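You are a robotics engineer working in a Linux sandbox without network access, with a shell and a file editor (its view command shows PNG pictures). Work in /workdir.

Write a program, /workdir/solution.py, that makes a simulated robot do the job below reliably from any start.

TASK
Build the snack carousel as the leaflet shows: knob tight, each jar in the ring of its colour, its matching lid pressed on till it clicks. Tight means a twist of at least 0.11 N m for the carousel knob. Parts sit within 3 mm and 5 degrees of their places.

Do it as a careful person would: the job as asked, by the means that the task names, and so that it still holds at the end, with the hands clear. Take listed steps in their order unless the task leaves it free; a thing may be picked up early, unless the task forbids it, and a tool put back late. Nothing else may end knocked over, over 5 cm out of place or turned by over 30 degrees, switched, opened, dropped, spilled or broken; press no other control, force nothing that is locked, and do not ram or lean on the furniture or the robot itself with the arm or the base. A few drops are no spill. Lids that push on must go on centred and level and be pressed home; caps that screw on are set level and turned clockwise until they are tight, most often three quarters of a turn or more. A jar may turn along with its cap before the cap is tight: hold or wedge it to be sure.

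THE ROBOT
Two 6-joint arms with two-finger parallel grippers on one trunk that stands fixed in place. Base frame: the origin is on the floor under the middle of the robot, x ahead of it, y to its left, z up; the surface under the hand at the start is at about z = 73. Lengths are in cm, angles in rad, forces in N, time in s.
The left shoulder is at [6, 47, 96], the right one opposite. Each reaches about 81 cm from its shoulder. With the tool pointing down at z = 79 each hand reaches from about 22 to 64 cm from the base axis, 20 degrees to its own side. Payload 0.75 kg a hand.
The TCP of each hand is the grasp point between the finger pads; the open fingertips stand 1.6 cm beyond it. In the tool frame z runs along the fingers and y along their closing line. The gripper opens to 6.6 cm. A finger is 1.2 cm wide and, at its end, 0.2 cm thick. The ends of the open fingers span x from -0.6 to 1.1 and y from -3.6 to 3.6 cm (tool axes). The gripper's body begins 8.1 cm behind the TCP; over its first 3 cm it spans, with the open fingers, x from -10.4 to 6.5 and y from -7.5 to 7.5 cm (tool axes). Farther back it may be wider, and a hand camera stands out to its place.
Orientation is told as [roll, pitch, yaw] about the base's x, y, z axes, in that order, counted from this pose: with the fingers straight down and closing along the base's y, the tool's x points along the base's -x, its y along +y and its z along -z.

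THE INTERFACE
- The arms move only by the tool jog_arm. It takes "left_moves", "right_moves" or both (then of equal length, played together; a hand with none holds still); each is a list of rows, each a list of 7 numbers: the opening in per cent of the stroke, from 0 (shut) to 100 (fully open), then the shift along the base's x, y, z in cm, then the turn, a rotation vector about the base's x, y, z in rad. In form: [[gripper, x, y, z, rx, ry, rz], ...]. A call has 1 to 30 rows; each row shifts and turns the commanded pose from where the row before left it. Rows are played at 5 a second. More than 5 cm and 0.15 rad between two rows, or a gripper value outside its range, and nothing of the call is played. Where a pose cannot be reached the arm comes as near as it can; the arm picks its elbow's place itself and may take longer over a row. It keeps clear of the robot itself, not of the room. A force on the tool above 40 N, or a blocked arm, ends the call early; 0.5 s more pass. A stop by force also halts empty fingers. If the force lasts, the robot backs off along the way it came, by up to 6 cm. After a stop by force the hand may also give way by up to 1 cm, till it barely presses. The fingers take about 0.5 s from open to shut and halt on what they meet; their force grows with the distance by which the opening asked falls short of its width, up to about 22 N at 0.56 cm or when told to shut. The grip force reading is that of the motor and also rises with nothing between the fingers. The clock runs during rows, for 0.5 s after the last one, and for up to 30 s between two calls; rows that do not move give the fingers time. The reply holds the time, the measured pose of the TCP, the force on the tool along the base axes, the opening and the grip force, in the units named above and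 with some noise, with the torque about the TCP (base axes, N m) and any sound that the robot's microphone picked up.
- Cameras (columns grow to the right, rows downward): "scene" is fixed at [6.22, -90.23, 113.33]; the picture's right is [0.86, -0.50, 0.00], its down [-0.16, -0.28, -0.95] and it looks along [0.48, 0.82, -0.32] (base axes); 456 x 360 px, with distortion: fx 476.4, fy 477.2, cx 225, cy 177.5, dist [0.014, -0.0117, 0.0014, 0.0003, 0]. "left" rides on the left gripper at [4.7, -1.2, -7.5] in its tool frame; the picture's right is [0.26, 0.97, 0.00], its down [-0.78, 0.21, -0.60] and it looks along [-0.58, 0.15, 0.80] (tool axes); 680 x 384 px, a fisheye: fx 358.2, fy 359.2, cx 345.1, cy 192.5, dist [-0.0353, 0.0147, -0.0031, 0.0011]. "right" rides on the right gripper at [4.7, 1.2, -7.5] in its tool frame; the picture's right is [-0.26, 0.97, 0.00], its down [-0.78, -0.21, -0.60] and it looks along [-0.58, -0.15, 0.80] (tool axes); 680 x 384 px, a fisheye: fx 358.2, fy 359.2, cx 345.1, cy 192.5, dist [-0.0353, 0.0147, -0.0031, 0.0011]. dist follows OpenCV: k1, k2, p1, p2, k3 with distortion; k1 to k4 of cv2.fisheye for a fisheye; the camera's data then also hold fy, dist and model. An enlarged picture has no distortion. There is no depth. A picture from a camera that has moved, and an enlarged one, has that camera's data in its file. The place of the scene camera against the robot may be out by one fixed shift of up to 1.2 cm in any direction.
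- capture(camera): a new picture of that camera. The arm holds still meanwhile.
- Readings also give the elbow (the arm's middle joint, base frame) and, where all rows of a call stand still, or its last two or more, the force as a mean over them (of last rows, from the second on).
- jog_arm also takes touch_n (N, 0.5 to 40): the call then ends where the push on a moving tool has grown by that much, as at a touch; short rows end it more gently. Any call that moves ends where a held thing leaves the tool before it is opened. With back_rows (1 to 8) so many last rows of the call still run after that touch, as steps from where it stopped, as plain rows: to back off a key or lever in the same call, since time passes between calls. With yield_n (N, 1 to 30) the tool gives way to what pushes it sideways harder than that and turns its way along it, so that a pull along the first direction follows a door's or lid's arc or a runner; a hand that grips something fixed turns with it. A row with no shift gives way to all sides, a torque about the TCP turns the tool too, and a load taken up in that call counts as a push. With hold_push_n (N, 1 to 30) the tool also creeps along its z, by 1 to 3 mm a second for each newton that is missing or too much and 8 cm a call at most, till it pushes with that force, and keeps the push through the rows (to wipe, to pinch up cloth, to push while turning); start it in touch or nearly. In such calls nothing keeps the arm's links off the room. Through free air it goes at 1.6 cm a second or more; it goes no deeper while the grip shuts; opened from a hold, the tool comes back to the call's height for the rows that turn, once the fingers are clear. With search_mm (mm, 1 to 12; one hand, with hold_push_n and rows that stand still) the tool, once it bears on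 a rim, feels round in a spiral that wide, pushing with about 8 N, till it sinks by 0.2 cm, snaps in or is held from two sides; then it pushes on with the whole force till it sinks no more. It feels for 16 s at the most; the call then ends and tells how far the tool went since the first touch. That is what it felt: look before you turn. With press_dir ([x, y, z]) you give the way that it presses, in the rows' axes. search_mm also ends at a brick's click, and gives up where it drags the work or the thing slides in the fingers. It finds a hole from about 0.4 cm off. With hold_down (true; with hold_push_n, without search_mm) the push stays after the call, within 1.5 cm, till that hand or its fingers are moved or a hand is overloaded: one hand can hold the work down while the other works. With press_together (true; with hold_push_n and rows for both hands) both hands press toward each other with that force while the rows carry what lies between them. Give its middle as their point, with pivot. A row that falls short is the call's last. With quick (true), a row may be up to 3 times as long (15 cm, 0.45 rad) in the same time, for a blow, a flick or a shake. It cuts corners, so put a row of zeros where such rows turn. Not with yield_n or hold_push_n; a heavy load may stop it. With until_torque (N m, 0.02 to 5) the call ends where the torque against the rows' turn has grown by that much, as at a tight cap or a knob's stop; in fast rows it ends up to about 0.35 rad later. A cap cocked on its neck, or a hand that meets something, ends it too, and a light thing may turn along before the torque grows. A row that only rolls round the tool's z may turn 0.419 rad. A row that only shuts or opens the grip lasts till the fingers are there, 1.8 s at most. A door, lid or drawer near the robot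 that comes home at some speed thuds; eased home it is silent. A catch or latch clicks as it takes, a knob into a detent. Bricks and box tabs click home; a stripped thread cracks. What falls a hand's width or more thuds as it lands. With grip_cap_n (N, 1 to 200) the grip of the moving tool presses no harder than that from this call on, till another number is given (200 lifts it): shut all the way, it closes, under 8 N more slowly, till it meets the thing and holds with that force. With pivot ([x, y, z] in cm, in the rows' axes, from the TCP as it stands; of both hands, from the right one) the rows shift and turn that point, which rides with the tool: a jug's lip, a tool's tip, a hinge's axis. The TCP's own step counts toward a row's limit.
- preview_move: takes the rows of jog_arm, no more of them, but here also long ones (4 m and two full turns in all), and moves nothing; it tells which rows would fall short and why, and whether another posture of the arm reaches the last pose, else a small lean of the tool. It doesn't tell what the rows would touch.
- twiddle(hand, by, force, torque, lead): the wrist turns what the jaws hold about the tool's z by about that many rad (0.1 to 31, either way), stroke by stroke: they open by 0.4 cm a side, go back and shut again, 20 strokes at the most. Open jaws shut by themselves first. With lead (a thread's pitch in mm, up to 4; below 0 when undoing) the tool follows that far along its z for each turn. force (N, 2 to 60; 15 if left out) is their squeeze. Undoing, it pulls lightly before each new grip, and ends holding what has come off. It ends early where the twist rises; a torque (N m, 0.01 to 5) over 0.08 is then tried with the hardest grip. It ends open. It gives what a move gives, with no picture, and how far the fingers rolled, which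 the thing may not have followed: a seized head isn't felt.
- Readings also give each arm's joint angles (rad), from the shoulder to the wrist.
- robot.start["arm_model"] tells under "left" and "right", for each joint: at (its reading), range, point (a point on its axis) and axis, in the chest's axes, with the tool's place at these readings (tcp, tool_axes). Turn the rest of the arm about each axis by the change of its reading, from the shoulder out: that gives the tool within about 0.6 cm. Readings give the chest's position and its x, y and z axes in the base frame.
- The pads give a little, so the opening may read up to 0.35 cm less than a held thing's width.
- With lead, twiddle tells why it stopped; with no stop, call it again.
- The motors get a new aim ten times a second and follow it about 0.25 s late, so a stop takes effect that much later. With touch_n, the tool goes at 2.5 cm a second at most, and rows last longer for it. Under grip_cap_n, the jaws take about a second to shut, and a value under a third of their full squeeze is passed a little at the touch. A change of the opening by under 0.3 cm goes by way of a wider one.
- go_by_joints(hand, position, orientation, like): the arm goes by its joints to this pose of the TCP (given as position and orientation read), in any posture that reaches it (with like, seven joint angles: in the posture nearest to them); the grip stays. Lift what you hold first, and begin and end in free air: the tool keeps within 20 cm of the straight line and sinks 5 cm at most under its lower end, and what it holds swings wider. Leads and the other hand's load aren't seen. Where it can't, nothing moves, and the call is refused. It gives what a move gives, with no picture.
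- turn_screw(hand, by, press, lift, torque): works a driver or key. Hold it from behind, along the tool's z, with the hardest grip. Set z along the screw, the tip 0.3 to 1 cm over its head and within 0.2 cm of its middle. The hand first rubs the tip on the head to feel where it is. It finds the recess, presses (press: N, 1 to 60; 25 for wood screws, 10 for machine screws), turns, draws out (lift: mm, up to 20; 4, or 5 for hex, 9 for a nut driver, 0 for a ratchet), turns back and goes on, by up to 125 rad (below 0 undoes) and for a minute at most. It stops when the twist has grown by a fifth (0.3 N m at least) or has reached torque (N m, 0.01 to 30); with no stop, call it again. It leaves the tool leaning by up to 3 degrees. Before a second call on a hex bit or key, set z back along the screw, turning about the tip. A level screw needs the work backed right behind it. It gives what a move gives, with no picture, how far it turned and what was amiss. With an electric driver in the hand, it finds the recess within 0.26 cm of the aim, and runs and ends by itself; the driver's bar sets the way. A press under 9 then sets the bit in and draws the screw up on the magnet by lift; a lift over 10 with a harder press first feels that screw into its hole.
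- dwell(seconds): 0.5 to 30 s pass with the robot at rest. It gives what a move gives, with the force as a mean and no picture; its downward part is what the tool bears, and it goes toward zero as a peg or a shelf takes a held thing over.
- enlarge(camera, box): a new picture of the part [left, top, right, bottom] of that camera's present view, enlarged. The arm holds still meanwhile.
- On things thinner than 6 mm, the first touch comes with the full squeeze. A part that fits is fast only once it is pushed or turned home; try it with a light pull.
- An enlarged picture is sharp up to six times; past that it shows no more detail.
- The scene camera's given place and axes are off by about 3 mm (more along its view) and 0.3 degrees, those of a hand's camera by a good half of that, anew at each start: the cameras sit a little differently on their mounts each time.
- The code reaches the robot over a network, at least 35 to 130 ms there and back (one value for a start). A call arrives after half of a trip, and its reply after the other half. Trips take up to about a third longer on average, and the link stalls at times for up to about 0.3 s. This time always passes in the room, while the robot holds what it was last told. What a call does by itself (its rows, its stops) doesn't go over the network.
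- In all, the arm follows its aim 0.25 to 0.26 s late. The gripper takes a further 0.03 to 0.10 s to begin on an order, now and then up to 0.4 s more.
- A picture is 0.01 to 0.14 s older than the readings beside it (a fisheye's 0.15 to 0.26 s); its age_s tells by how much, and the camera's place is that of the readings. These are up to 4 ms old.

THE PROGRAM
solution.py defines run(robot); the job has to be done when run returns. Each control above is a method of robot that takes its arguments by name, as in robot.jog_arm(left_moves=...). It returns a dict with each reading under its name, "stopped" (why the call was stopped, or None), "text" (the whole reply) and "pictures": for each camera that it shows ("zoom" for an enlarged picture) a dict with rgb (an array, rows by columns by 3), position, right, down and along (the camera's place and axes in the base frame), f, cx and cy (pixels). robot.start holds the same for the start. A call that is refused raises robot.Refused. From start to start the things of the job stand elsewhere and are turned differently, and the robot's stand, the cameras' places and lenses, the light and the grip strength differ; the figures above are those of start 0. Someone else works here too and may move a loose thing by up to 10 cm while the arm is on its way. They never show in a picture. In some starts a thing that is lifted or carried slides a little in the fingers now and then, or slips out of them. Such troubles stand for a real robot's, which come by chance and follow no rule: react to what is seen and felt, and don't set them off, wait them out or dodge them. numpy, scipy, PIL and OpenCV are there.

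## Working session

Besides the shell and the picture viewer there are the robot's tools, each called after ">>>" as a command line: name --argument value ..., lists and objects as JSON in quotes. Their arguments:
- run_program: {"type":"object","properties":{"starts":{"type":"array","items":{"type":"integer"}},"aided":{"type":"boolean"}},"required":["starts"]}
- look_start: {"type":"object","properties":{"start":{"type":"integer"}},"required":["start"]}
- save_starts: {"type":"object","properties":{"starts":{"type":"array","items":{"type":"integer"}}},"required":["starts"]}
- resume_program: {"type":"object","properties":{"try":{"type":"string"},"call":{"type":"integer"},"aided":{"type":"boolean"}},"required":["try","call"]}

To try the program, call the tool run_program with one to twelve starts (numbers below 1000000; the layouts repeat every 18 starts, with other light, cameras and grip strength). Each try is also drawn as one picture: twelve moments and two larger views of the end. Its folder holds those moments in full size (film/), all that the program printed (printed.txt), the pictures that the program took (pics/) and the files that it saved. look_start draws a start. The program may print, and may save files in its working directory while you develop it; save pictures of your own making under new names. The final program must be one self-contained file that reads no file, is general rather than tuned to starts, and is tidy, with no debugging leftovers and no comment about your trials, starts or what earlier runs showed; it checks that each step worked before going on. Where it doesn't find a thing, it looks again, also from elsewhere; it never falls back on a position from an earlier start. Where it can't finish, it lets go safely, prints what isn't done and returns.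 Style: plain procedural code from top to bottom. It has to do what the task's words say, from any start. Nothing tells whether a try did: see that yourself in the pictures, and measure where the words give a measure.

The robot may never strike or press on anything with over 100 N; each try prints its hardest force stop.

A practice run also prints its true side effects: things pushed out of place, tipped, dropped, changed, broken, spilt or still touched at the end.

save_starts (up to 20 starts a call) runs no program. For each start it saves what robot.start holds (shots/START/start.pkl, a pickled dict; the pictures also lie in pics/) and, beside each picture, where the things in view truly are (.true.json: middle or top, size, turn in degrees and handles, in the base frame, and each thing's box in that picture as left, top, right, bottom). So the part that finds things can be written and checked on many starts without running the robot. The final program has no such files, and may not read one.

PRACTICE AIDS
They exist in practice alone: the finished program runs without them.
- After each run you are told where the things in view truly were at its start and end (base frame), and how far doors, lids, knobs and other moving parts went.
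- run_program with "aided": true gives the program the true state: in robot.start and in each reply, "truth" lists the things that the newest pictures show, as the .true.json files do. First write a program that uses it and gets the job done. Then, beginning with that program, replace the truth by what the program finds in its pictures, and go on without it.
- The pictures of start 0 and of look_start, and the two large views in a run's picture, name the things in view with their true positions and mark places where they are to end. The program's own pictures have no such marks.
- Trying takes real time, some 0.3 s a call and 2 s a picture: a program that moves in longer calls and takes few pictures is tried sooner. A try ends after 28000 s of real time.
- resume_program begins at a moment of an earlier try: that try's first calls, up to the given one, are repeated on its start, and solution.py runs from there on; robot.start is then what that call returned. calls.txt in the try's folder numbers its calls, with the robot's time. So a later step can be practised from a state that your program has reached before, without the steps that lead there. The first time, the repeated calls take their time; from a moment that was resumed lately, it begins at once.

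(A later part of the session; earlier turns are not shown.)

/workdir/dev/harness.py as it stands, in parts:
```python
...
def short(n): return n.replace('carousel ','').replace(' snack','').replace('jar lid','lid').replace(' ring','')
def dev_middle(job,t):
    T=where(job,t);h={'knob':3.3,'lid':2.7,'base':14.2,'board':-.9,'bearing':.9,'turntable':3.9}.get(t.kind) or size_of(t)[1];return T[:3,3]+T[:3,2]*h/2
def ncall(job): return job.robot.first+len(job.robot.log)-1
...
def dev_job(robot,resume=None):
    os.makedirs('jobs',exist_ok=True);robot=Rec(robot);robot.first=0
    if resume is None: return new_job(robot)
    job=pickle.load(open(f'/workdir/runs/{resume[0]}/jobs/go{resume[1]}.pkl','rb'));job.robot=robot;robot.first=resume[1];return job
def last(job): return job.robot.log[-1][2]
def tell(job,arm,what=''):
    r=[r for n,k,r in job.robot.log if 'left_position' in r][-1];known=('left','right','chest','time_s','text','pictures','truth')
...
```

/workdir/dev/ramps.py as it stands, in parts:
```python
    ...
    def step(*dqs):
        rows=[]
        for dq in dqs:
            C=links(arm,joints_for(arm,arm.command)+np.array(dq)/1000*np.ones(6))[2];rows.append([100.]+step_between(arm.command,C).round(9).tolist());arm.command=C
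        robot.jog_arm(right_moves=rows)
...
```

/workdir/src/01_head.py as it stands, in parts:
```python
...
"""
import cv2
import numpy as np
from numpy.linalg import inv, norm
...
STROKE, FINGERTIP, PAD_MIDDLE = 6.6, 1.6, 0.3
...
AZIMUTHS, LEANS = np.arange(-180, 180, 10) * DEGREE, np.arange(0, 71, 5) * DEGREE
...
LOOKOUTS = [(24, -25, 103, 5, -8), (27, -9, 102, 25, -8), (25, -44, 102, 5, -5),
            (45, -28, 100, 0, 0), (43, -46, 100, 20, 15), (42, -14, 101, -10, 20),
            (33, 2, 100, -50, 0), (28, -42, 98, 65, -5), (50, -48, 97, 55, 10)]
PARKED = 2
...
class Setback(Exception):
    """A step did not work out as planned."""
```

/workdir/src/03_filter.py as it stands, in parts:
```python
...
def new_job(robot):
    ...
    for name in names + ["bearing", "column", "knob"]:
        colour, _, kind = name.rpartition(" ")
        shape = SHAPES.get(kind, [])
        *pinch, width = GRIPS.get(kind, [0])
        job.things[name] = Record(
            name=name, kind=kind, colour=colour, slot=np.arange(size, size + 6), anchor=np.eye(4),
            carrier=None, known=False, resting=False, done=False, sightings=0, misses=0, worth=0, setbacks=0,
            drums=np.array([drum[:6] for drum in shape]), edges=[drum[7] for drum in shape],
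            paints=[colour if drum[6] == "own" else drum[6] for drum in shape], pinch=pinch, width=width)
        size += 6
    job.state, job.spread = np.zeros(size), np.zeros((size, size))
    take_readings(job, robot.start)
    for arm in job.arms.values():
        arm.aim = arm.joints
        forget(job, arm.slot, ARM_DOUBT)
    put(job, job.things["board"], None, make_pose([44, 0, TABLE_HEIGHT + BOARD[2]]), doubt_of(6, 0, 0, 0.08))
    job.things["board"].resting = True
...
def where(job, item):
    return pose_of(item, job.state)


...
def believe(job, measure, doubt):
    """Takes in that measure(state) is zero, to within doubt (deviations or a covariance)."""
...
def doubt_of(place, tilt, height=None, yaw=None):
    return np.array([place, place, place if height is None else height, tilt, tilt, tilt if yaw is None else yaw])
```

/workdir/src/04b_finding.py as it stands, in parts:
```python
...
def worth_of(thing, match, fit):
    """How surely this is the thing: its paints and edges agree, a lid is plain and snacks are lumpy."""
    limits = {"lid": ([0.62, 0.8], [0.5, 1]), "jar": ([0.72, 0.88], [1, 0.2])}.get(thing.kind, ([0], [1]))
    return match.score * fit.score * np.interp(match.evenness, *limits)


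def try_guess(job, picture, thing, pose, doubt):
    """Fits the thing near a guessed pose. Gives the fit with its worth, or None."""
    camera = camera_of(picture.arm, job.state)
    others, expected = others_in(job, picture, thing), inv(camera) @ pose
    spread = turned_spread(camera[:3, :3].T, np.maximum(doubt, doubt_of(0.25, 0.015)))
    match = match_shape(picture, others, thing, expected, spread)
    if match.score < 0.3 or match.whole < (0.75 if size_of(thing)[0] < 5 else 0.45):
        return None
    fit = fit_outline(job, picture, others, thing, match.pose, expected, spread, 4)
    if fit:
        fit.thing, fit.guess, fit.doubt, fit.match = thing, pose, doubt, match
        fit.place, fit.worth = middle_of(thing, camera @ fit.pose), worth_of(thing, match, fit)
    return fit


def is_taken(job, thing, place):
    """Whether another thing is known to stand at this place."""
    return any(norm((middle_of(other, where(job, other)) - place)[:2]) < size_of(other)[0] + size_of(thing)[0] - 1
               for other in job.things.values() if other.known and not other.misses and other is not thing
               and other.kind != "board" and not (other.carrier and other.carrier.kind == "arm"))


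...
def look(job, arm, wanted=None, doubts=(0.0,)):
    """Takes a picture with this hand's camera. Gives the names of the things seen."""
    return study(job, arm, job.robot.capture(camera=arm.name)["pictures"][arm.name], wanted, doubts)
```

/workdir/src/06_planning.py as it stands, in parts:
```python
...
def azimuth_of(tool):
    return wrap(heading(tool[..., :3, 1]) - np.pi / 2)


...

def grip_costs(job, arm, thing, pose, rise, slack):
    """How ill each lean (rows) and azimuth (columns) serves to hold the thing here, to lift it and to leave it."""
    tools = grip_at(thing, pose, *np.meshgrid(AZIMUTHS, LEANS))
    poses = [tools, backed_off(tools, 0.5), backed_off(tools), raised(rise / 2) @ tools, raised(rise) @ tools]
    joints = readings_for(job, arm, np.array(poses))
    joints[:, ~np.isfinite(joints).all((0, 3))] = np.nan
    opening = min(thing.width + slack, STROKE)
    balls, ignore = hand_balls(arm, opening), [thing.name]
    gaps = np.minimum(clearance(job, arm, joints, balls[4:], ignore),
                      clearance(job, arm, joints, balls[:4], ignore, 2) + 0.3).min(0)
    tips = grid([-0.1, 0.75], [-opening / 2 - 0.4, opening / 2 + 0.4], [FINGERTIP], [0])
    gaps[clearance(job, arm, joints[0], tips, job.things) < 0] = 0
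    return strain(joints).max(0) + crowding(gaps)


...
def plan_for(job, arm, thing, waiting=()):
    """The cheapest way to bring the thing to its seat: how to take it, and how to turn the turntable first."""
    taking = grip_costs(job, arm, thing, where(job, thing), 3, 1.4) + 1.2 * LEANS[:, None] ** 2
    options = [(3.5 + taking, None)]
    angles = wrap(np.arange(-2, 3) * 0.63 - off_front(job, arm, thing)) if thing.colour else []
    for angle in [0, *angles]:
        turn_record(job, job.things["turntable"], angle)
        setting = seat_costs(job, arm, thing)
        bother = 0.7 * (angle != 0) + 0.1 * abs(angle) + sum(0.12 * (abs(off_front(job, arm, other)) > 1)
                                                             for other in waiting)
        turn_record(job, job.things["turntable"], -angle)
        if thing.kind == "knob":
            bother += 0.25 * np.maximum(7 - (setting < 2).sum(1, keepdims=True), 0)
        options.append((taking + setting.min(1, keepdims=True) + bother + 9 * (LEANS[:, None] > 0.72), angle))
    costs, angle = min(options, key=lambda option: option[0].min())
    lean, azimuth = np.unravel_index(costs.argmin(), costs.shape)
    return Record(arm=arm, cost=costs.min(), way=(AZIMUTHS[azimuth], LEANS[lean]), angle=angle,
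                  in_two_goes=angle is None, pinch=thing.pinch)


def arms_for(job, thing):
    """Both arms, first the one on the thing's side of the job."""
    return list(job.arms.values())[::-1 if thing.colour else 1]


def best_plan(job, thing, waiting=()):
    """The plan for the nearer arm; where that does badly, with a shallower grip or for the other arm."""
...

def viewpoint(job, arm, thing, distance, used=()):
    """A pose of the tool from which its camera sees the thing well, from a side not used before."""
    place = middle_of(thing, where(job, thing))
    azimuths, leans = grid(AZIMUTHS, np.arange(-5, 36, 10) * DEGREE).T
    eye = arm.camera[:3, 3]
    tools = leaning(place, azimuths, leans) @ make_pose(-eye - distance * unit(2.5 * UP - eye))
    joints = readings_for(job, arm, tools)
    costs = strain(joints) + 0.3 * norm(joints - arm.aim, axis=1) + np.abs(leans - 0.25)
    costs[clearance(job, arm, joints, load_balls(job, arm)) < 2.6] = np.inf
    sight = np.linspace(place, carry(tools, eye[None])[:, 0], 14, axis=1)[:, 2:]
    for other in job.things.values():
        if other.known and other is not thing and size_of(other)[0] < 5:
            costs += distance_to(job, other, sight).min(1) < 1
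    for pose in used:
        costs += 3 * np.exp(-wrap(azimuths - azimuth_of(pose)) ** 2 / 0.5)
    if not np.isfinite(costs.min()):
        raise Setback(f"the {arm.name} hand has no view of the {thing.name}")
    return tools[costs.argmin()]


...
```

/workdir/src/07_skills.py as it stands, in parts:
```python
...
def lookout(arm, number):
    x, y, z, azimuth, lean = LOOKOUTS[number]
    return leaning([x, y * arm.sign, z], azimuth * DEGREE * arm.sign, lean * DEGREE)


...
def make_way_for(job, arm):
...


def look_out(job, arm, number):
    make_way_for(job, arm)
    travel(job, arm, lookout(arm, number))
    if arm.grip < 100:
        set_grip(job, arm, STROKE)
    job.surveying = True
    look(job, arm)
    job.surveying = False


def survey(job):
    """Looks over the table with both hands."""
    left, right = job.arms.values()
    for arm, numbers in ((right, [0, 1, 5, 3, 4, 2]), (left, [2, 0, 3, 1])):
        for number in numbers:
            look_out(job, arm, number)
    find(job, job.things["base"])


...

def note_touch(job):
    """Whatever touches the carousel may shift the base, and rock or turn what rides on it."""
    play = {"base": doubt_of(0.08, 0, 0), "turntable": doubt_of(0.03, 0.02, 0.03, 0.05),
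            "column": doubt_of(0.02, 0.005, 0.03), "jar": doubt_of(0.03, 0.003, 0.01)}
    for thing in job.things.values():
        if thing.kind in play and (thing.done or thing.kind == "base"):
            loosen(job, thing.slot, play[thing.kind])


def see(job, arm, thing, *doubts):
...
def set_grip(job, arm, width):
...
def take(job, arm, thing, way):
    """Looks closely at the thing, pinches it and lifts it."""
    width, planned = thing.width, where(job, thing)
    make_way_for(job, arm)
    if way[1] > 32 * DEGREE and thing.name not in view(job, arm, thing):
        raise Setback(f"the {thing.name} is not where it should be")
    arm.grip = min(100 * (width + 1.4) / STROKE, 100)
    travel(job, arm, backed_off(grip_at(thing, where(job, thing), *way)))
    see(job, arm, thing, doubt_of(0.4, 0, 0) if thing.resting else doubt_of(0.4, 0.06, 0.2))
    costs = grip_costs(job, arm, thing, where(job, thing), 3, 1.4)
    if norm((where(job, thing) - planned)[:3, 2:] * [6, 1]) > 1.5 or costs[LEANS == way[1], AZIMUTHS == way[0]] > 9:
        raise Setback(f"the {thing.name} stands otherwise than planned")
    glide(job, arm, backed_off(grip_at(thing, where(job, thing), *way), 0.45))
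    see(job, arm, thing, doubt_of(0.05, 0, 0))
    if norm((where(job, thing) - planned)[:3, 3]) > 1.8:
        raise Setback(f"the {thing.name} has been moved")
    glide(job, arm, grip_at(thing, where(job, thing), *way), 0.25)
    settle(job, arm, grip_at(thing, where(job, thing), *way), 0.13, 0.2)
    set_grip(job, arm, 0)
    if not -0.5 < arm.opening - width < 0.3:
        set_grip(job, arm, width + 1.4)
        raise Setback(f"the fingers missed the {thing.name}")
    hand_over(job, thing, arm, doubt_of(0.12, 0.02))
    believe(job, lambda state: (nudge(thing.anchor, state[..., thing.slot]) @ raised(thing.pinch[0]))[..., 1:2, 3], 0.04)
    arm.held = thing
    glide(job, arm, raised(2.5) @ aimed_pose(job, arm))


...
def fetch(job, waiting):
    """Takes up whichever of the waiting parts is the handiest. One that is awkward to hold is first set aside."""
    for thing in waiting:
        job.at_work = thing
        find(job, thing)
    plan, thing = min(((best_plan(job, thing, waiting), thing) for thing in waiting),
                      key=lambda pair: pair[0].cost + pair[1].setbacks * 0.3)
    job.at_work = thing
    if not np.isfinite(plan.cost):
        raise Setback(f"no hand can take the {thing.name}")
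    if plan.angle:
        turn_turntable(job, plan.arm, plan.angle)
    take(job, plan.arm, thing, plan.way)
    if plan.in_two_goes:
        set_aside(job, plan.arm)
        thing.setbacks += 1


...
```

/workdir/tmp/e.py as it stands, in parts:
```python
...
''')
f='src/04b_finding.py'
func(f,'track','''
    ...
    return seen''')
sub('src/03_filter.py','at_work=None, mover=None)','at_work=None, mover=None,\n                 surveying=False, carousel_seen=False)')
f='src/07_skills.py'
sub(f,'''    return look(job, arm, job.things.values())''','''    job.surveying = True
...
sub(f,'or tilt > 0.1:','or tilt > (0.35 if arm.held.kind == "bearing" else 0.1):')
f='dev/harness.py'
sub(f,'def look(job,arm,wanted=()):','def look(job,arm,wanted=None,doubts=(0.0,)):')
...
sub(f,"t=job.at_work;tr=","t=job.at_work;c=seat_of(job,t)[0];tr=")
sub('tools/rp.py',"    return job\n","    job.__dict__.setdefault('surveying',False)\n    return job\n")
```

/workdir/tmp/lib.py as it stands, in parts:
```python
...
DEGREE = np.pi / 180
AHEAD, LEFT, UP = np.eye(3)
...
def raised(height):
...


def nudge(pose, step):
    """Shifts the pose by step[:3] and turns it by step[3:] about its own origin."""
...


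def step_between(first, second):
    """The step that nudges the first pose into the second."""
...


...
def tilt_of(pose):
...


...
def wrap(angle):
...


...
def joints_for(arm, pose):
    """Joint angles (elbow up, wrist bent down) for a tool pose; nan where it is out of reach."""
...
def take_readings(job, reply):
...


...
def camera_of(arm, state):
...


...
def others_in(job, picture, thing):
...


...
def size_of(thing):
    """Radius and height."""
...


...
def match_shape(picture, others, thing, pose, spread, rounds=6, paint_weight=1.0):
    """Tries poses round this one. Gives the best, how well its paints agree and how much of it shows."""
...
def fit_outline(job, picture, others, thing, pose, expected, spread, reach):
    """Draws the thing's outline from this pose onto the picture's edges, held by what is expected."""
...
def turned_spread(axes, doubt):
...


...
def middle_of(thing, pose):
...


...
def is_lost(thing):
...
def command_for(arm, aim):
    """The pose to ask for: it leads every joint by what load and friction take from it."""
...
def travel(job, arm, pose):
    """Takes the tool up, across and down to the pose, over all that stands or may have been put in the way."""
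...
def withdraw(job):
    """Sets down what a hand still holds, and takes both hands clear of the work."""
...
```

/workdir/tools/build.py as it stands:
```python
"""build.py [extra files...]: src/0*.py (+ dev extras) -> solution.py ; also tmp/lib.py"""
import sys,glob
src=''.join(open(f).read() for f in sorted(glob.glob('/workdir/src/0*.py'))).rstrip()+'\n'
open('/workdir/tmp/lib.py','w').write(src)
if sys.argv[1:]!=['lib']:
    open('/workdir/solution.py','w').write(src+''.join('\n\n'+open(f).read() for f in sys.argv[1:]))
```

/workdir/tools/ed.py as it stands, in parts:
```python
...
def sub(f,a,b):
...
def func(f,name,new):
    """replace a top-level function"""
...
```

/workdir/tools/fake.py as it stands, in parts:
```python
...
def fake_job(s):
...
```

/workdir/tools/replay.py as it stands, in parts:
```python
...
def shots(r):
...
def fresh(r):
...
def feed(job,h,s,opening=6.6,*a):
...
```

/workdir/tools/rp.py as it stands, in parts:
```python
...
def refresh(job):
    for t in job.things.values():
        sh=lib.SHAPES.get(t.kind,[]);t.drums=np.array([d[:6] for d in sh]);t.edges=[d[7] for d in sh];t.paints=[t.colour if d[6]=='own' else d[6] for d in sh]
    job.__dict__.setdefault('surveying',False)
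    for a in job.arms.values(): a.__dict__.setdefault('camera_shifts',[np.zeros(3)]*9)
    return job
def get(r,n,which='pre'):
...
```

View /workdir/tmp/a.png

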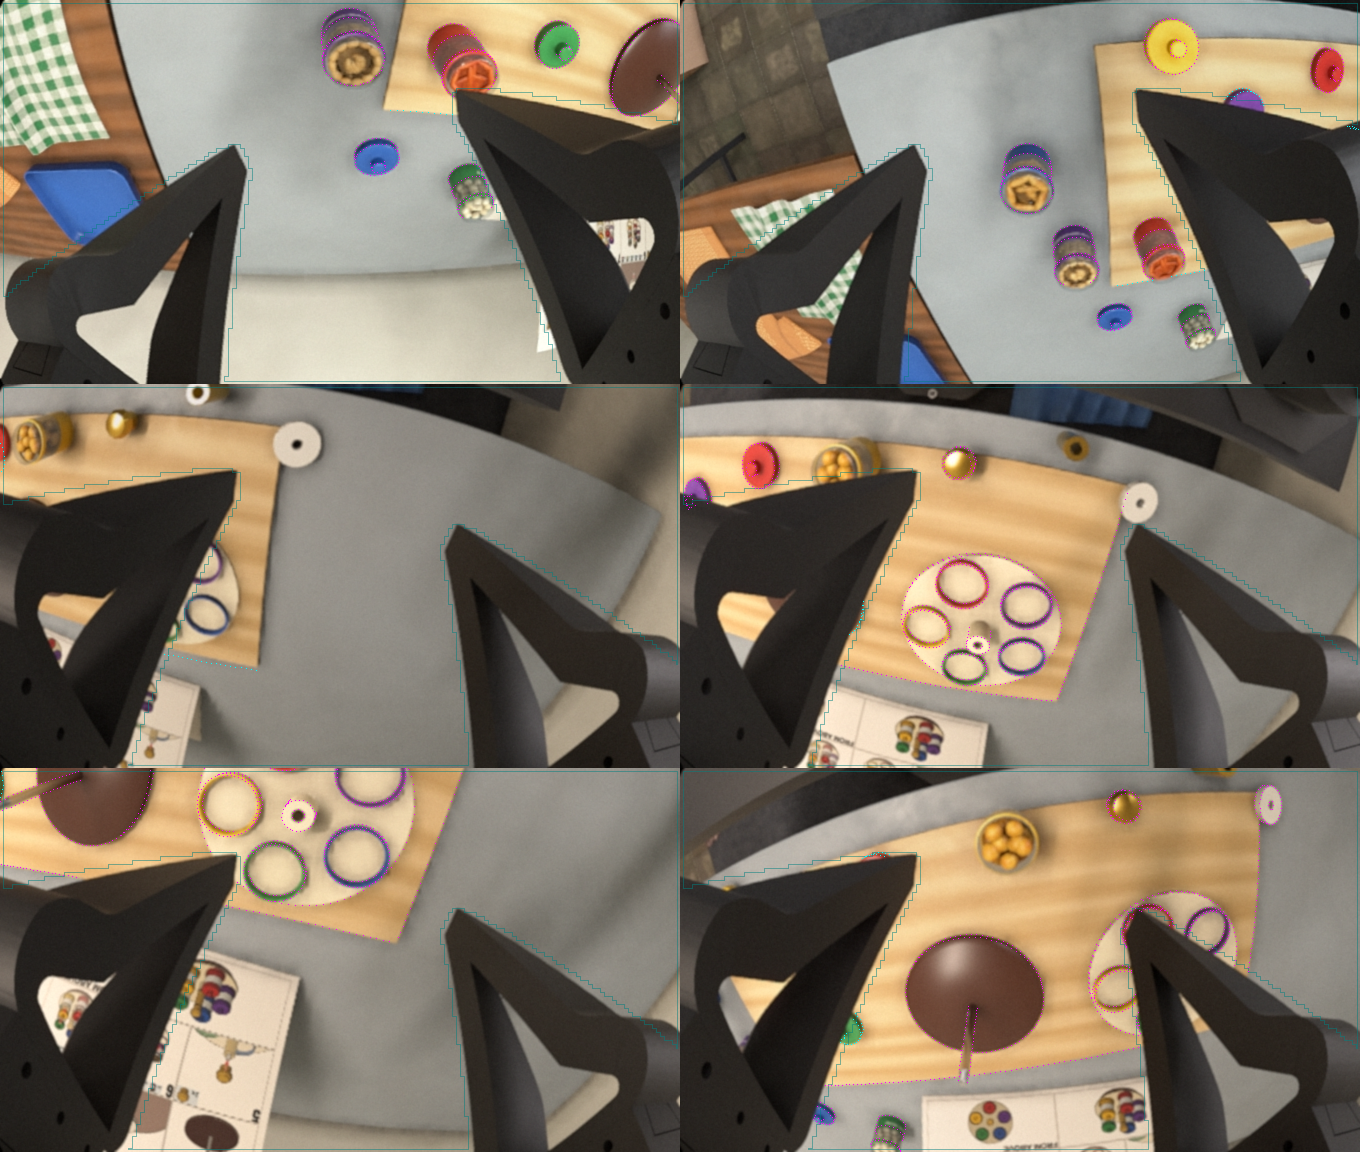

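```bash
cd /workdir/tools && export OMP_NUM_THREADS=1 && cat > hunch_test.py <<'E'
from replay import *
r=sys.argv[1];job=fresh(r);job.surveying=True
ms=lib.match_shape;tg=lib.try_guess;last={}
def m2(*a,**k):
    last['m']=ms(*a,**k);return last['m']
def t2(job,picture,thing,pose,doubt):
    f=tg(job,picture,thing,pose,doubt);m=last['m']
    if is_lost(thing) and tilt_of(pose)<1 and m.score>.05: print('    ',thing.name,middle_of(thing,camera_of(picture.arm,job.state)@m.pose).round(1),'score %.2f whole %.2f'%(m.score,m.whole),f and 'fit %.2f worth %.2f'%(f.score,f.worth))
    return f
lib.match_shape=m2;lib.try_guess=t2
for n,h,s in [x for x in shots(r) if x[0]][:int(sys.argv[2])]:
    seen=feed(job,h,s);print(n,h,seen)
E
python3 hunch_test.py 024_start15 10 | grep -v -E "^ +(red|blue|green|purple|base|turnt|yellow lid)"; tail -32 ../runs/024_start15/calls.txt | cut -c1-150
```

```text
4 right ['board']
     yellow jar [ 27.3 -29.4  77.8] score 0.81 whole 1.00 fit 0.21 worth 0.03
     yellow jar [ 26.5 -29.5  77.2] score 0.79 whole 0.91 fit 0.27 worth 0.11
     yellow jar [25.  31.7 76.3] score 0.49 whole 0.30 None
     yellow jar [25.4 31.  77. ] score 0.66 whole 0.23 None
     yellow jar [49.4 17.7 77.3] score 0.49 whole 0.54 None
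     yellow jar [70.4 -3.  76.4] score 0.08 whole 1.00 None
     bearing [68.3  1.1 73.1] score 0.25 whole 1.00 None
     bearing [ 24.2 -11.6  73.5] score 0.16 whole 0.87 None
     bearing [ 24.3 -11.7  73.7] score 0.16 whole 0.86 None
     bearing [ 65.6 -19.7  73.4] score 0.21 whole 0.88 None
     bearing [ 62.  -15.   73.8] score 0.08 whole 1.00 None
     column [23.6 30.8 76. ] score 0.79 whole 0.46 None
     column [48.5 15.1 76.9] score 0.23 whole 0.90 None
     column [68.6 -4.6 75.9] score 0.21 whole 1.00 None
     column [73.3 16.8 76.1] score 0.29 whole 0.73 None
     knob [23.8 31.1 74.4] score 0.67 whole 0.54 None
     knob [47.5 15.  75.6] score 0.16 whole 0.76 None
     knob [69.  -4.5 74.4] score 0.31 whole 1.00 fit 0.27 worth 0.08
     knob [73.  17.2 74.5] score 0.37 whole 1.00 fit 0.42 worth 0.16
6 right ['board', 'base', 'blue jar', 'yellow lid', 'purple lid', 'red lid', 'purple jar']
     yellow jar [72.6 19.6 76.2] score 0.12 whole 1.00 None
     column [72.3 17.8 76.2] score 0.28 whole 1.00 None
     knob [72.7 18.  74.4] score 0.37 whole 1.00 fit 0.43 worth 0.16
9 right ['board', 'blue jar', 'purple jar', 'red jar', 'green jar']
     bearing [ 81.6 -13.   73.4] score 0.77 whole 0.73 None
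     bearing [ 42.4 -40.3  73.5] score 0.12 whole 0.99 None
     bearing [ 42.2 -40.2  73.9] score 0.12 whole 0.98 None
11 right ['board', 'base', 'red jar', 'green jar', 'blue jar', 'purple jar', 'green lid', 'blue lid']
14 right ['base', 'green lid', 'blue lid', 'red jar', 'green jar', 'purple jar']
     bearing [ 40.2 -55.1  73.3] score 0.05 whole 1.00 None
     bearing [ 63.3 -33.   73.3] score 0.07 whole 1.00 None
     bearing [ 24.3 -24.9  73.5] score 0.15 whole 0.79 None
     bearing [ 24.1 -25.2  73.9] score 0.15 whole 0.74 None
17 right ['red lid', 'yellow lid', 'blue lid', 'red jar', 'green jar', 'blue jar', 'purple jar']
19 left []
     yellow jar [29.   8.1 77.5] score 0.65 whole 0.59 None
     yellow jar [48.  17.7 77.7] score 0.37 whole 0.68 None
     yellow jar [29.1 19.1 77.3] score 0.35 whole 0.91 fit 0.12 worth 0.01
     yellow jar [26.1 20.1 77.3] score 0.10 whole 1.00 None
     bearing [74.2 15.6 73.2] score 0.10 whole 1.00 None
     bearing [24.5  5.5 73. ] score 0.31 whole 1.00 fit 0.16 worth 0.05
     bearing [24.3  5.8 73.8] score 0.32 whole 1.00 fit 0.13 worth 0.04
     bearing [43.3 30.1 74.4] score 0.48 whole 0.53 None
     bearing [62.3 14.2 74.4] score 0.22 whole 1.00 None
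     bearing [62.4  5.3 74. ] score 0.35 whole 0.84 fit 0.06 worth 0.02
     column [28.5  6.6 76.9] score 0.56 whole 0.85 fit 0.29 worth 0.16
     column [46.5 16.7 76.8] score 0.26 whole 0.55 None
     column [27.2 20.  76.9] score 0.56 whole 1.00 fit 0.29 worth 0.17
     column [23.7 30.4 75.5] score 0.57 whole 1.00 fit 0.49 worth 0.28
     knob [29.3  5.7 75.6] score 0.72 whole 0.77 fit 0.31 worth 0.22
     knob [47.5 16.7 75.5] score 0.17 whole 0.52 None
     knob [27.5 19.8 75.7] score 0.61 whole 1.00 fit 0.54 worth 0.33
     knob [23.7 30.6 74.5] score 0.47 whole 1.00 fit 0.32 worth 0.15
22 left ['board', 'red lid', 'purple lid', 'turntable', 'knob']
     yellow jar [48.  19.  77.1] score 0.56 whole 0.66 None
     bearing [51.3 31.  74.6] score 0.47 whole 0.56 None
     bearing [ 62.7 -13.8  74.2] score 0.40 whole 0.51 None
     bearing [ 61.9 -15.5  74.4] score 0.62 whole 0.56 None
     bearing [43.8 29.8 74.6] score 0.44 whole 0.31 None
     bearing [48.9 18.  74.7] score 0.44 whole 0.61 None
     column [51.6 20.7 76.8] score 0.06 whole 0.40 None
25 left ['board', 'base', 'turntable', 'turntable']
     yellow jar [29.2  8.1 76.7] score 0.40 whole 1.00 fit 0.55 worth 0.22
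     yellow jar [45.6 16.6 77.6] score 0.21 whole 0.70 None
     yellow jar [73.1 17.  76.5] score 0.16 whole 1.00 None
     bearing [67.3 -6.  73.3] score 0.24 whole 1.00 None
     bearing [24.4 -6.3 73.4] score 0.29 whole 1.00 None
     bearing [24.4 -6.  73.8] score 0.32 whole 1.00 fit 0.10 worth 0.03
     bearing [28.1 39.6 74. ] score 0.70 whole 1.00 fit 0.33 worth 0.23
     bearing [28.3 40.8 73. ] score 0.78 whole 1.00 fit 0.37 worth 0.29
     bearing [28.1 39.8 73.9] score 0.91 whole 1.00 fit 0.78 worth 0.70
     bearing [41.3 -0.5 74.3] score 0.39 whole 0.62 None
     column [28.4  7.  77. ] score 0.38 whole 1.00 fit 0.48 worth 0.19
     column [46.9 15.5 76.7] score 0.22 whole 0.42 None
     column [73.6 15.7 75.5] score 0.30 whole 1.00 None
     column [67.5 -4.8 75.9] score 0.20 whole 1.00 None
28 left ['board', 'base', 'turntable', 'blue lid', 'green jar', 'knob', 'bearing']
84 186.2 s jog_arm
85 188.2 s jog_arm
86 188.3 s capture
87 195.8 s jog_arm
88 196.8 s jog_arm
89 196.8 s capture
90 202.9 s jog_arm
91 203.0 s capture
92 209.1 s jog_arm
93 209.2 s capture
94 215.0 s jog_arm
95 215.1 s capture
96 222.4 s jog_arm
97 222.5 s capture
98 228.0 s jog_arm
99 228.1 s capture
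100 236.2 s jog_arm
101 236.3 s capture
102 241.7 s jog_arm
103 241.8 s capture
104 248.8 s jog_arm
105 248.9 s capture
106 254.9 s jog_arm
107 255.0 s capture
108 260.5 s jog_arm
109 260.6 s capture
110 266.1 s jog_arm
111 266.2 s capture
112 272.5 s jog_arm
113 272.6 s capture
114 277.3 s jog_arm
115 277.4 s capture
```

```bash
cd /workdir/tools && export OMP_NUM_THREADS=1 && cat > /tmp/e1.py <<'E'
import sys; sys.path.insert(0,'/workdir/tools')
from ed import *
sub('src/01_head.py','import cv2\n','from contextlib import suppress\n\nimport cv2\n')
sub('src/03_filter.py','pinch=pinch, width=width)','pinch=pinch, width=width,\n            hunches=[], sides_tried=[])')
func('src/04b_finding.py','try_guess','''
def try_guess(job, picture, thing, pose, doubt):
    """Fits the thing near a guessed pose, and keeps the place as a hunch. Gives the fit with its worth, or None."""
    camera = camera_of(picture.arm, job.state)
    others, expected = others_in(job, picture, thing), inv(camera) @ pose
    spread = turned_spread(camera[:3, :3].T, np.maximum(doubt, doubt_of(0.25, 0.015)))
    match = match_shape(picture, others, thing, expected, spread)
    plain = match.score > 0.3 and match.whole > (0.75 if size_of(thing)[0] < 5 else 0.45)
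    fit = fit_outline(job, picture, others, thing, match.pose, expected, spread, 4) if plain else None
    if fit:
        fit.thing, fit.guess, fit.doubt, fit.match = thing, pose, doubt, match
        fit.place, fit.worth = middle_of(thing, camera @ fit.pose), worth_of(thing, match, fit)
    thing.hunches.append((max(fit.worth if fit else 0, 0.2 * match.score), middle_of(thing, camera @ match.pose)))
    return fit
''')
sub('src/06_planning.py','''def viewpoint(job, arm, thing, distance, used=()):
    """A pose of the tool from which its camera sees the thing well, from a side not used before."""
    place = middle_of(thing, where(job, thing))
''','''def viewpoint(job, arm, thing, place, distance, used):
    """A pose of the tool from which its camera sees the thing at this place well, from a side not used before."""
''')
sub('src/06_planning.py','''    for pose in used:
        costs += 3 * np.exp(-wrap(azimuths - azimuth_of(pose)) ** 2 / 0.5)
''','''    costs += 3 * likeness(azimuths, [azimuth_of(pose) for pose in used])
''')
sub('src/06_planning.py','''def grip_costs(''','''def likeness(azimuths, others):
    return sum(np.exp(-2 * wrap(azimuths - other) ** 2) for other in others)


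def grip_costs(''')
sub('src/06_planning.py','''    options = [(3.5 + taking, None)]
''','''    taking += 0.7 * likeness(AZIMUTHS, thing.sides_tried)
    options = [(3.5 + taking, None)]
''')
func('src/07_skills.py','look_out','''
def look_from(job, arm, pose, wanted=None):
    make_way_for(job, arm)
    travel(job, arm, pose)
    if arm.grip < 100:
        set_grip(job, arm, STROKE)
    return look(job, arm, wanted)


def view(job, arm, thing, distance=20, used=()):
    place = middle_of(thing, where(job, thing))
    return look_from(job, arm, viewpoint(job, arm, thing, place, distance, used), thing)


def look_round(job, thing, place):
    """Looks for a lost thing round this place, from up to three sides."""
    arm, used = job.arms["left" if place[1] > 0 else "right"], []
    for distance in (27, 20, 27):
        if is_lost(thing):
            used.append(viewpoint(job, arm, thing, place, distance, used))
            look_from(job, arm, used[-1])


def find(job, thing):
    """Looks for a lost thing: round where it was, where something like it showed, and all over the table."""
    outlooks = [(arm, lookout(arm, number)) for arm in arms_for(job, thing)[::-1] for number in range(len(LOOKOUTS))]
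    if thing.known:
        thing.hunches = [(1, middle_of(thing, where(job, thing)))]
    visited, job.surveying = [], True
    while is_lost(thing) and outlooks:
        hunches = [(worth, place) for worth, place in thing.hunches if worth > 0.08 + 0.02 * len(visited)
                   and not is_taken(job, thing, place) and all(norm(place - other) > 4 for other in visited)]
        with suppress(Setback):
            if hunches:
                visited.append(max(hunches, key=lambda hunch: hunch[0])[1])
                look_round(job, thing, visited[-1])
            else:
                look_from(job, *outlooks.pop())
    job.surveying = False


def survey(job):
    """Looks over the table with both hands, till every part has been seen."""
    left, right = job.arms.values()
    job.surveying = True
    for arm, numbers in ((right, [0, 1, 5, 3, 4, 2]), (left, [0, 2, 3, 1])):
        for number in numbers:
            with suppress(Setback):
                look_from(job, arm, lookout(arm, number))
    for thing in job.things.values():
        find(job, thing)
''')
s=open('/workdir/src/07_skills.py').read()
import re
i=s.index('def survey(job):\n    """Looks over the table with both hands."""');j=s.index('def note_touch')
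open('/workdir/src/07_skills.py','w').write(s[:i]+s[j:])
sub('src/07_skills.py','''    for thing in waiting:
        job.at_work = thing
        find(job, thing)
    plan, thing = min(((best_plan(job, thing, waiting), thing) for thing in waiting),
''','''    for thing in waiting:
        job.at_work = thing
        find(job, thing)
    if all(map(is_lost, waiting)):
        raise Setback(f"the {job.at_work.name} is nowhere to be seen")
    plan, thing = min(((best_plan(job, thing, waiting), thing) for thing in waiting if not is_lost(thing)),
''')
sub('src/07_skills.py','''    believe(job, lambda state: (nudge(thing.anchor, state[..., thing.slot]) @ raised(thing.pinch[0]))[..., 1:2, 3], 0.04)
''','''    pinched = raised(thing.pinch[0])
    believe(job, lambda state: (nudge(thing.anchor, state[..., thing.slot]) @ pinched)[..., 1:2, 3], 0.04)
''')
sub('src/07_skills.py','''    for thing in job.things.values():
        find(job, thing)
''','''    for thing in job.things.values():
        find(job, thing)
    if is_lost(job.things["base"]):
        raise Setback("the base is nowhere to be seen")
''')
E
python3 /tmp/e1.py && cd .. && python3 tools/build.py lib && cd tools && cat > /tmp/t.py <<'E'
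import sys; sys.path.insert(0,'/workdir/tools')
from fake import *
job=fake_job(15)
for arm in job.arms.values():
    print(arm.limits.T)
    for n in range(len(LOOKOUTS)): print(arm.name,n,LOOKOUTS[n],joints_for(arm,lookout(arm,n)).round(2))
E
python3 /tmp/t.py
```

```text
[[-3.05 -1.82  0.03 -3.05 -1.83 -3.05]
 [ 3.05  1.22  3.11  3.05  2.2   3.05]]
left 0 (24, -25, 103, 5, -8) [ 0.82 -0.17  1.87  0.09  1.55  0.73]
left 1 (27, -9, 102, 25, -8) [1.03 0.34 1.24 0.08 1.67 0.6 ]
left 2 (25, -44, 102, 5, -5) [ 0.15 -0.49  2.17  0.01  1.55  0.06]
left 3 (45, -28, 100, 0, 0) [ 0.45  0.26  1.42 -0.    1.46  0.45]
left 4 (43, -46, 100, 20, 15) [-0.02 -0.1   1.91  0.11  1.09 -0.41]
left 5 (42, -14, 101, -10, 20) [ 0.86  0.32  1.34 -0.31  1.31  1.09]
left 6 (33, 2, 100, -50, 0) [nan nan nan nan nan nan]
left 7 (28, -42, 98, 65, -5) [ 0.28 -0.37  2.22 -0.07  1.35 -0.84]
left 8 (50, -48, 97, 55, 10) [-0.09  0.24  1.56  0.16  1.25 -1.1 ]
[[-3.05 -1.82  0.03 -3.05 -1.83 -3.05]
 [ 3.05  1.22  3.11  3.05  2.2   3.05]]
right 0 (24, -25, 103, 5, -8) [ 0.82 -0.17  1.87  0.09  1.55  0.73]
right 1 (27, -9, 102, 25, -8) [1.03 0.34 1.24 0.08 1.67 0.6 ]
right 2 (25, -44, 102, 5, -5) [ 0.15 -0.49  2.17  0.01  1.55  0.06]
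right 3 (45, -28, 100, 0, 0) [0.45 0.26 1.42 0.   1.46 0.45]
right 4 (43, -46, 100, 20, 15) [-0.02 -0.1   1.91  0.11  1.09 -0.41]
right 5 (42, -14, 101, -10, 20) [ 0.86  0.32  1.34 -0.31  1.31  1.09]
right 6 (33, 2, 100, -50, 0) [nan nan nan nan nan nan]
right 7 (28, -42, 98, 65, -5) [ 0.28 -0.37  2.22 -0.07  1.35 -0.84]
right 8 (50, -48, 97, 55, 10) [-0.09  0.24  1.56  0.16  1.25 -1.09]
```

```bash
cd /workdir/tools && export OMP_NUM_THREADS=1 && cat > /tmp/e1.py <<'E'
import sys; sys.path.insert(0,'/workdir/tools')
from ed import *
sub('src/01_head.py','(33, 2, 100, -50, 0), (28, -42, 98, 65, -5), (50, -48, 97, 55, 10)]','(42, -30, 100, 150, -5), (30, -14, 100, -55, -5), (28, -42, 98, 65, -5), (50, -48, 97, 55, 10)]')
sub('src/07_skills.py','''    width, planned = thing.width, where(job, thing)
''','''    width, planned = thing.width, where(job, thing)
    thing.sides_tried.append(way[0])
''')
sub('tools/rp.py',"    job.__dict__.setdefault('surveying',False)\n","    job.__dict__.setdefault('surveying',False)\n    for t in job.things.values(): t.__dict__.setdefault('hunches',[]);t.__dict__.setdefault('sides_tried',[])\n")
sub('dev/harness.py',"job.robot=robot;robot.first=resume[1];return job","job.robot=robot;robot.first=resume[1]\n    for t in job.things.values(): t.__dict__.setdefault('hunches',[]);t.__dict__.setdefault('sides_tried',[])\n    return job")
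E
python3 /tmp/e1.py && cd .. && python3 tools/build.py lib && cd tools && python3 /tmp/t.py | tail -4; python3 dry.py 15 3; cd ..; cat tools/dev.py; grep -n "advance @" runs/022_start6/printed.txt | head -14; grep -n "> take" runs/022_start6/printed.txt
```

```text
right 6 (42, -30, 100, 150, -5) [ 0.48  0.11  1.63 -0.08  1.35 -2.12]
right 7 (30, -14, 100, -55, -5) [0.9  0.16 1.57 0.09 1.39 1.85]
right 8 (28, -42, 98, 65, -5) [ 0.28 -0.37  2.22 -0.07  1.35 -0.84]
right 9 (50, -48, 97, 55, 10) [-0.09  0.24  1.56  0.16  1.25 -1.09]
The carousel is built.
== 15 cpu 28 t 659 calls 315 pics 108 undone [] be l 100/25>-50 | tu l -70/25>-50 | co l -140/25>-50 | kn l -120/20>-10 | reja r 20/5>50 | yeja r 70/25>100 | sw112 | puja r 10/5>50 | blja r 0/5>10 | sw72 | grja r 30/40>20 | grli r 30/10>50 | blli r 10/20>40 | sw144 | reli r 60/10>50 | yeli r -50/10>40 | sw108 | puli r 40/5>50
The carousel is built.
== 3 cpu 26 t 798 calls 394 pics 127 undone [] be l 20/30>-50 | tu l 10/30>-50 | co l -150/35>-50 | kn l 50/30>-10 | blja r -50/10>40 | sw58 | grja r 50/10>40 | sw81 | sw27 | reja r 20/15>50 | sw54 | sw18 | puja r -80/40>20 | yeja r 20/45 | aside | sw-54 | sw-54 | yeja r 90/10>50 | yeli r 30/10>50 | grli r 30/25>40 | reli r 90/25>50 | sw81 | sw27 | puli r 30/15>50 | sw54 | sw54 | blli r -30/10>50
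import pickle, time, atexit, numpy as np
class Rec:
    """records all calls of a run"""
    def __init__(self, robot):
        self.r=robot; self.start=robot.start; self.Refused=robot.Refused
        self.log=[('start',{},self.strip(robot.start))]
    def strip(self,r):
        r=dict(r); r['pictures']={k:{a:b for a,b in p.items() if a!='rgb'} for k,p in r.get('pictures',{}).items()}
        return r
    def __getattr__(self,n):
        f=getattr(self.r,n)
        def g(**k):
            r=f(**k); self.log.append((n,k,self.strip(r)))
            for p in r.get('pictures',{}).values(): p['call']=len(self.log)-1
            return r
        return g
    def dump(self): pickle.dump(self.log,open('log.pkl','wb'))
class Record:
    def __init__(self, **values): self.__dict__.update(values)
11:> advance @21 
15:> advance @29 
21:> advance @33 
31:> advance @58 
35:> advance @65 
45:> advance @90 
49:> advance @97 
59:> advance @120 
63:> advance @127 
70:> advance @143 
90:> advance @296 
94:> advance @304 
102:> advance @340 
113:> advance @387 
12:> take @21 left bearing [ 0. 25.]
32:> take @58 left turntable [40. 25.]
46:> take @90 left column [-30.  25.]
60:> take @120 left knob [-110.   20.]
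91:> take @296 right yellow jar [60. 30.]
114:> take @387 right green jar [60. 30.]
134:> take @429 right red jar [40. 30.]
147:> take @455 right yellow jar [70. 25.]
167:> take @493 right purple jar [-40.  25.]
184:> take @524 right blue jar [90. 25.]
198:> take @551 right blue lid [30. 35.]
213:> take @595 right purple lid [130.  35.]
228:> take @632 right green lid [-90.  40.]
258:> take @721 right red lid [100.  25.]
272:> take @752 right yellow lid [120.  40.]
```

```bash
cd /workdir && cat > dev/inject.py <<'E'
DROPS={'bearing':1,'turntable':0,'column':1,'knob':1,'jar':2,'lid':3};DROPPED=set()
_play=play
def play(job,arm,aims):
    t=arm.held
    if t and len(aims)>11 and DROPS[t.kind]>0 and t.name not in DROPPED:
        DROPS[t.kind]-=1;DROPPED.add(t.name);rows=[]
        for k,aim in enumerate(aims[:8]):
            arm.sense=np.clip(arm.sense+(aim-arm.aim)/0.0006,-1,1);command=command_for(arm,aim);step=step_between(arm.command,command)
            rows.append([0.0 if k<6 else float(min(100,100*(t.width+.5)/STROKE))]+step.round(7).tolist());arm.aim,arm.command=aim,command
        job.robot.jog_arm(**{arm.name+'_moves':rows})
        r=job.robot.jog_arm(**{arm.name+'_moves':[[0.0]*7]*4});take_readings(job,r)
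        print('!! dropped',t.name,'from',where(job,t)[:3,3],'call',ncall(job))
        return _play(job,arm,[arm.aim])
    return _play(job,arm,aims)
_fit_all=fit_all
def fit_all(job,names):
    try: _fit_all(job,names)
    except Setback as s:
        print('!! GAVE UP',s);withdraw(job)
_take=take
def take(job,arm,thing,way):
    tr=[t for n,k,r in job.robot.log for t in r.get('truth',[]) if short(t['name'])==thing.name]
    if thing.name in DROPPED and tr: print('   believed',dev_middle(job,thing),'tilt %.0f'%(tilt_of(where(job,thing))/DEGREE),'true',tr[-1]['centre'],tr[-1]['tilt'])
    return _take(job,arm,thing,way)
TRIES=5
E
python3 tools/build.py dev/harness.py dev/inject.py
```

```text
(no output)
```

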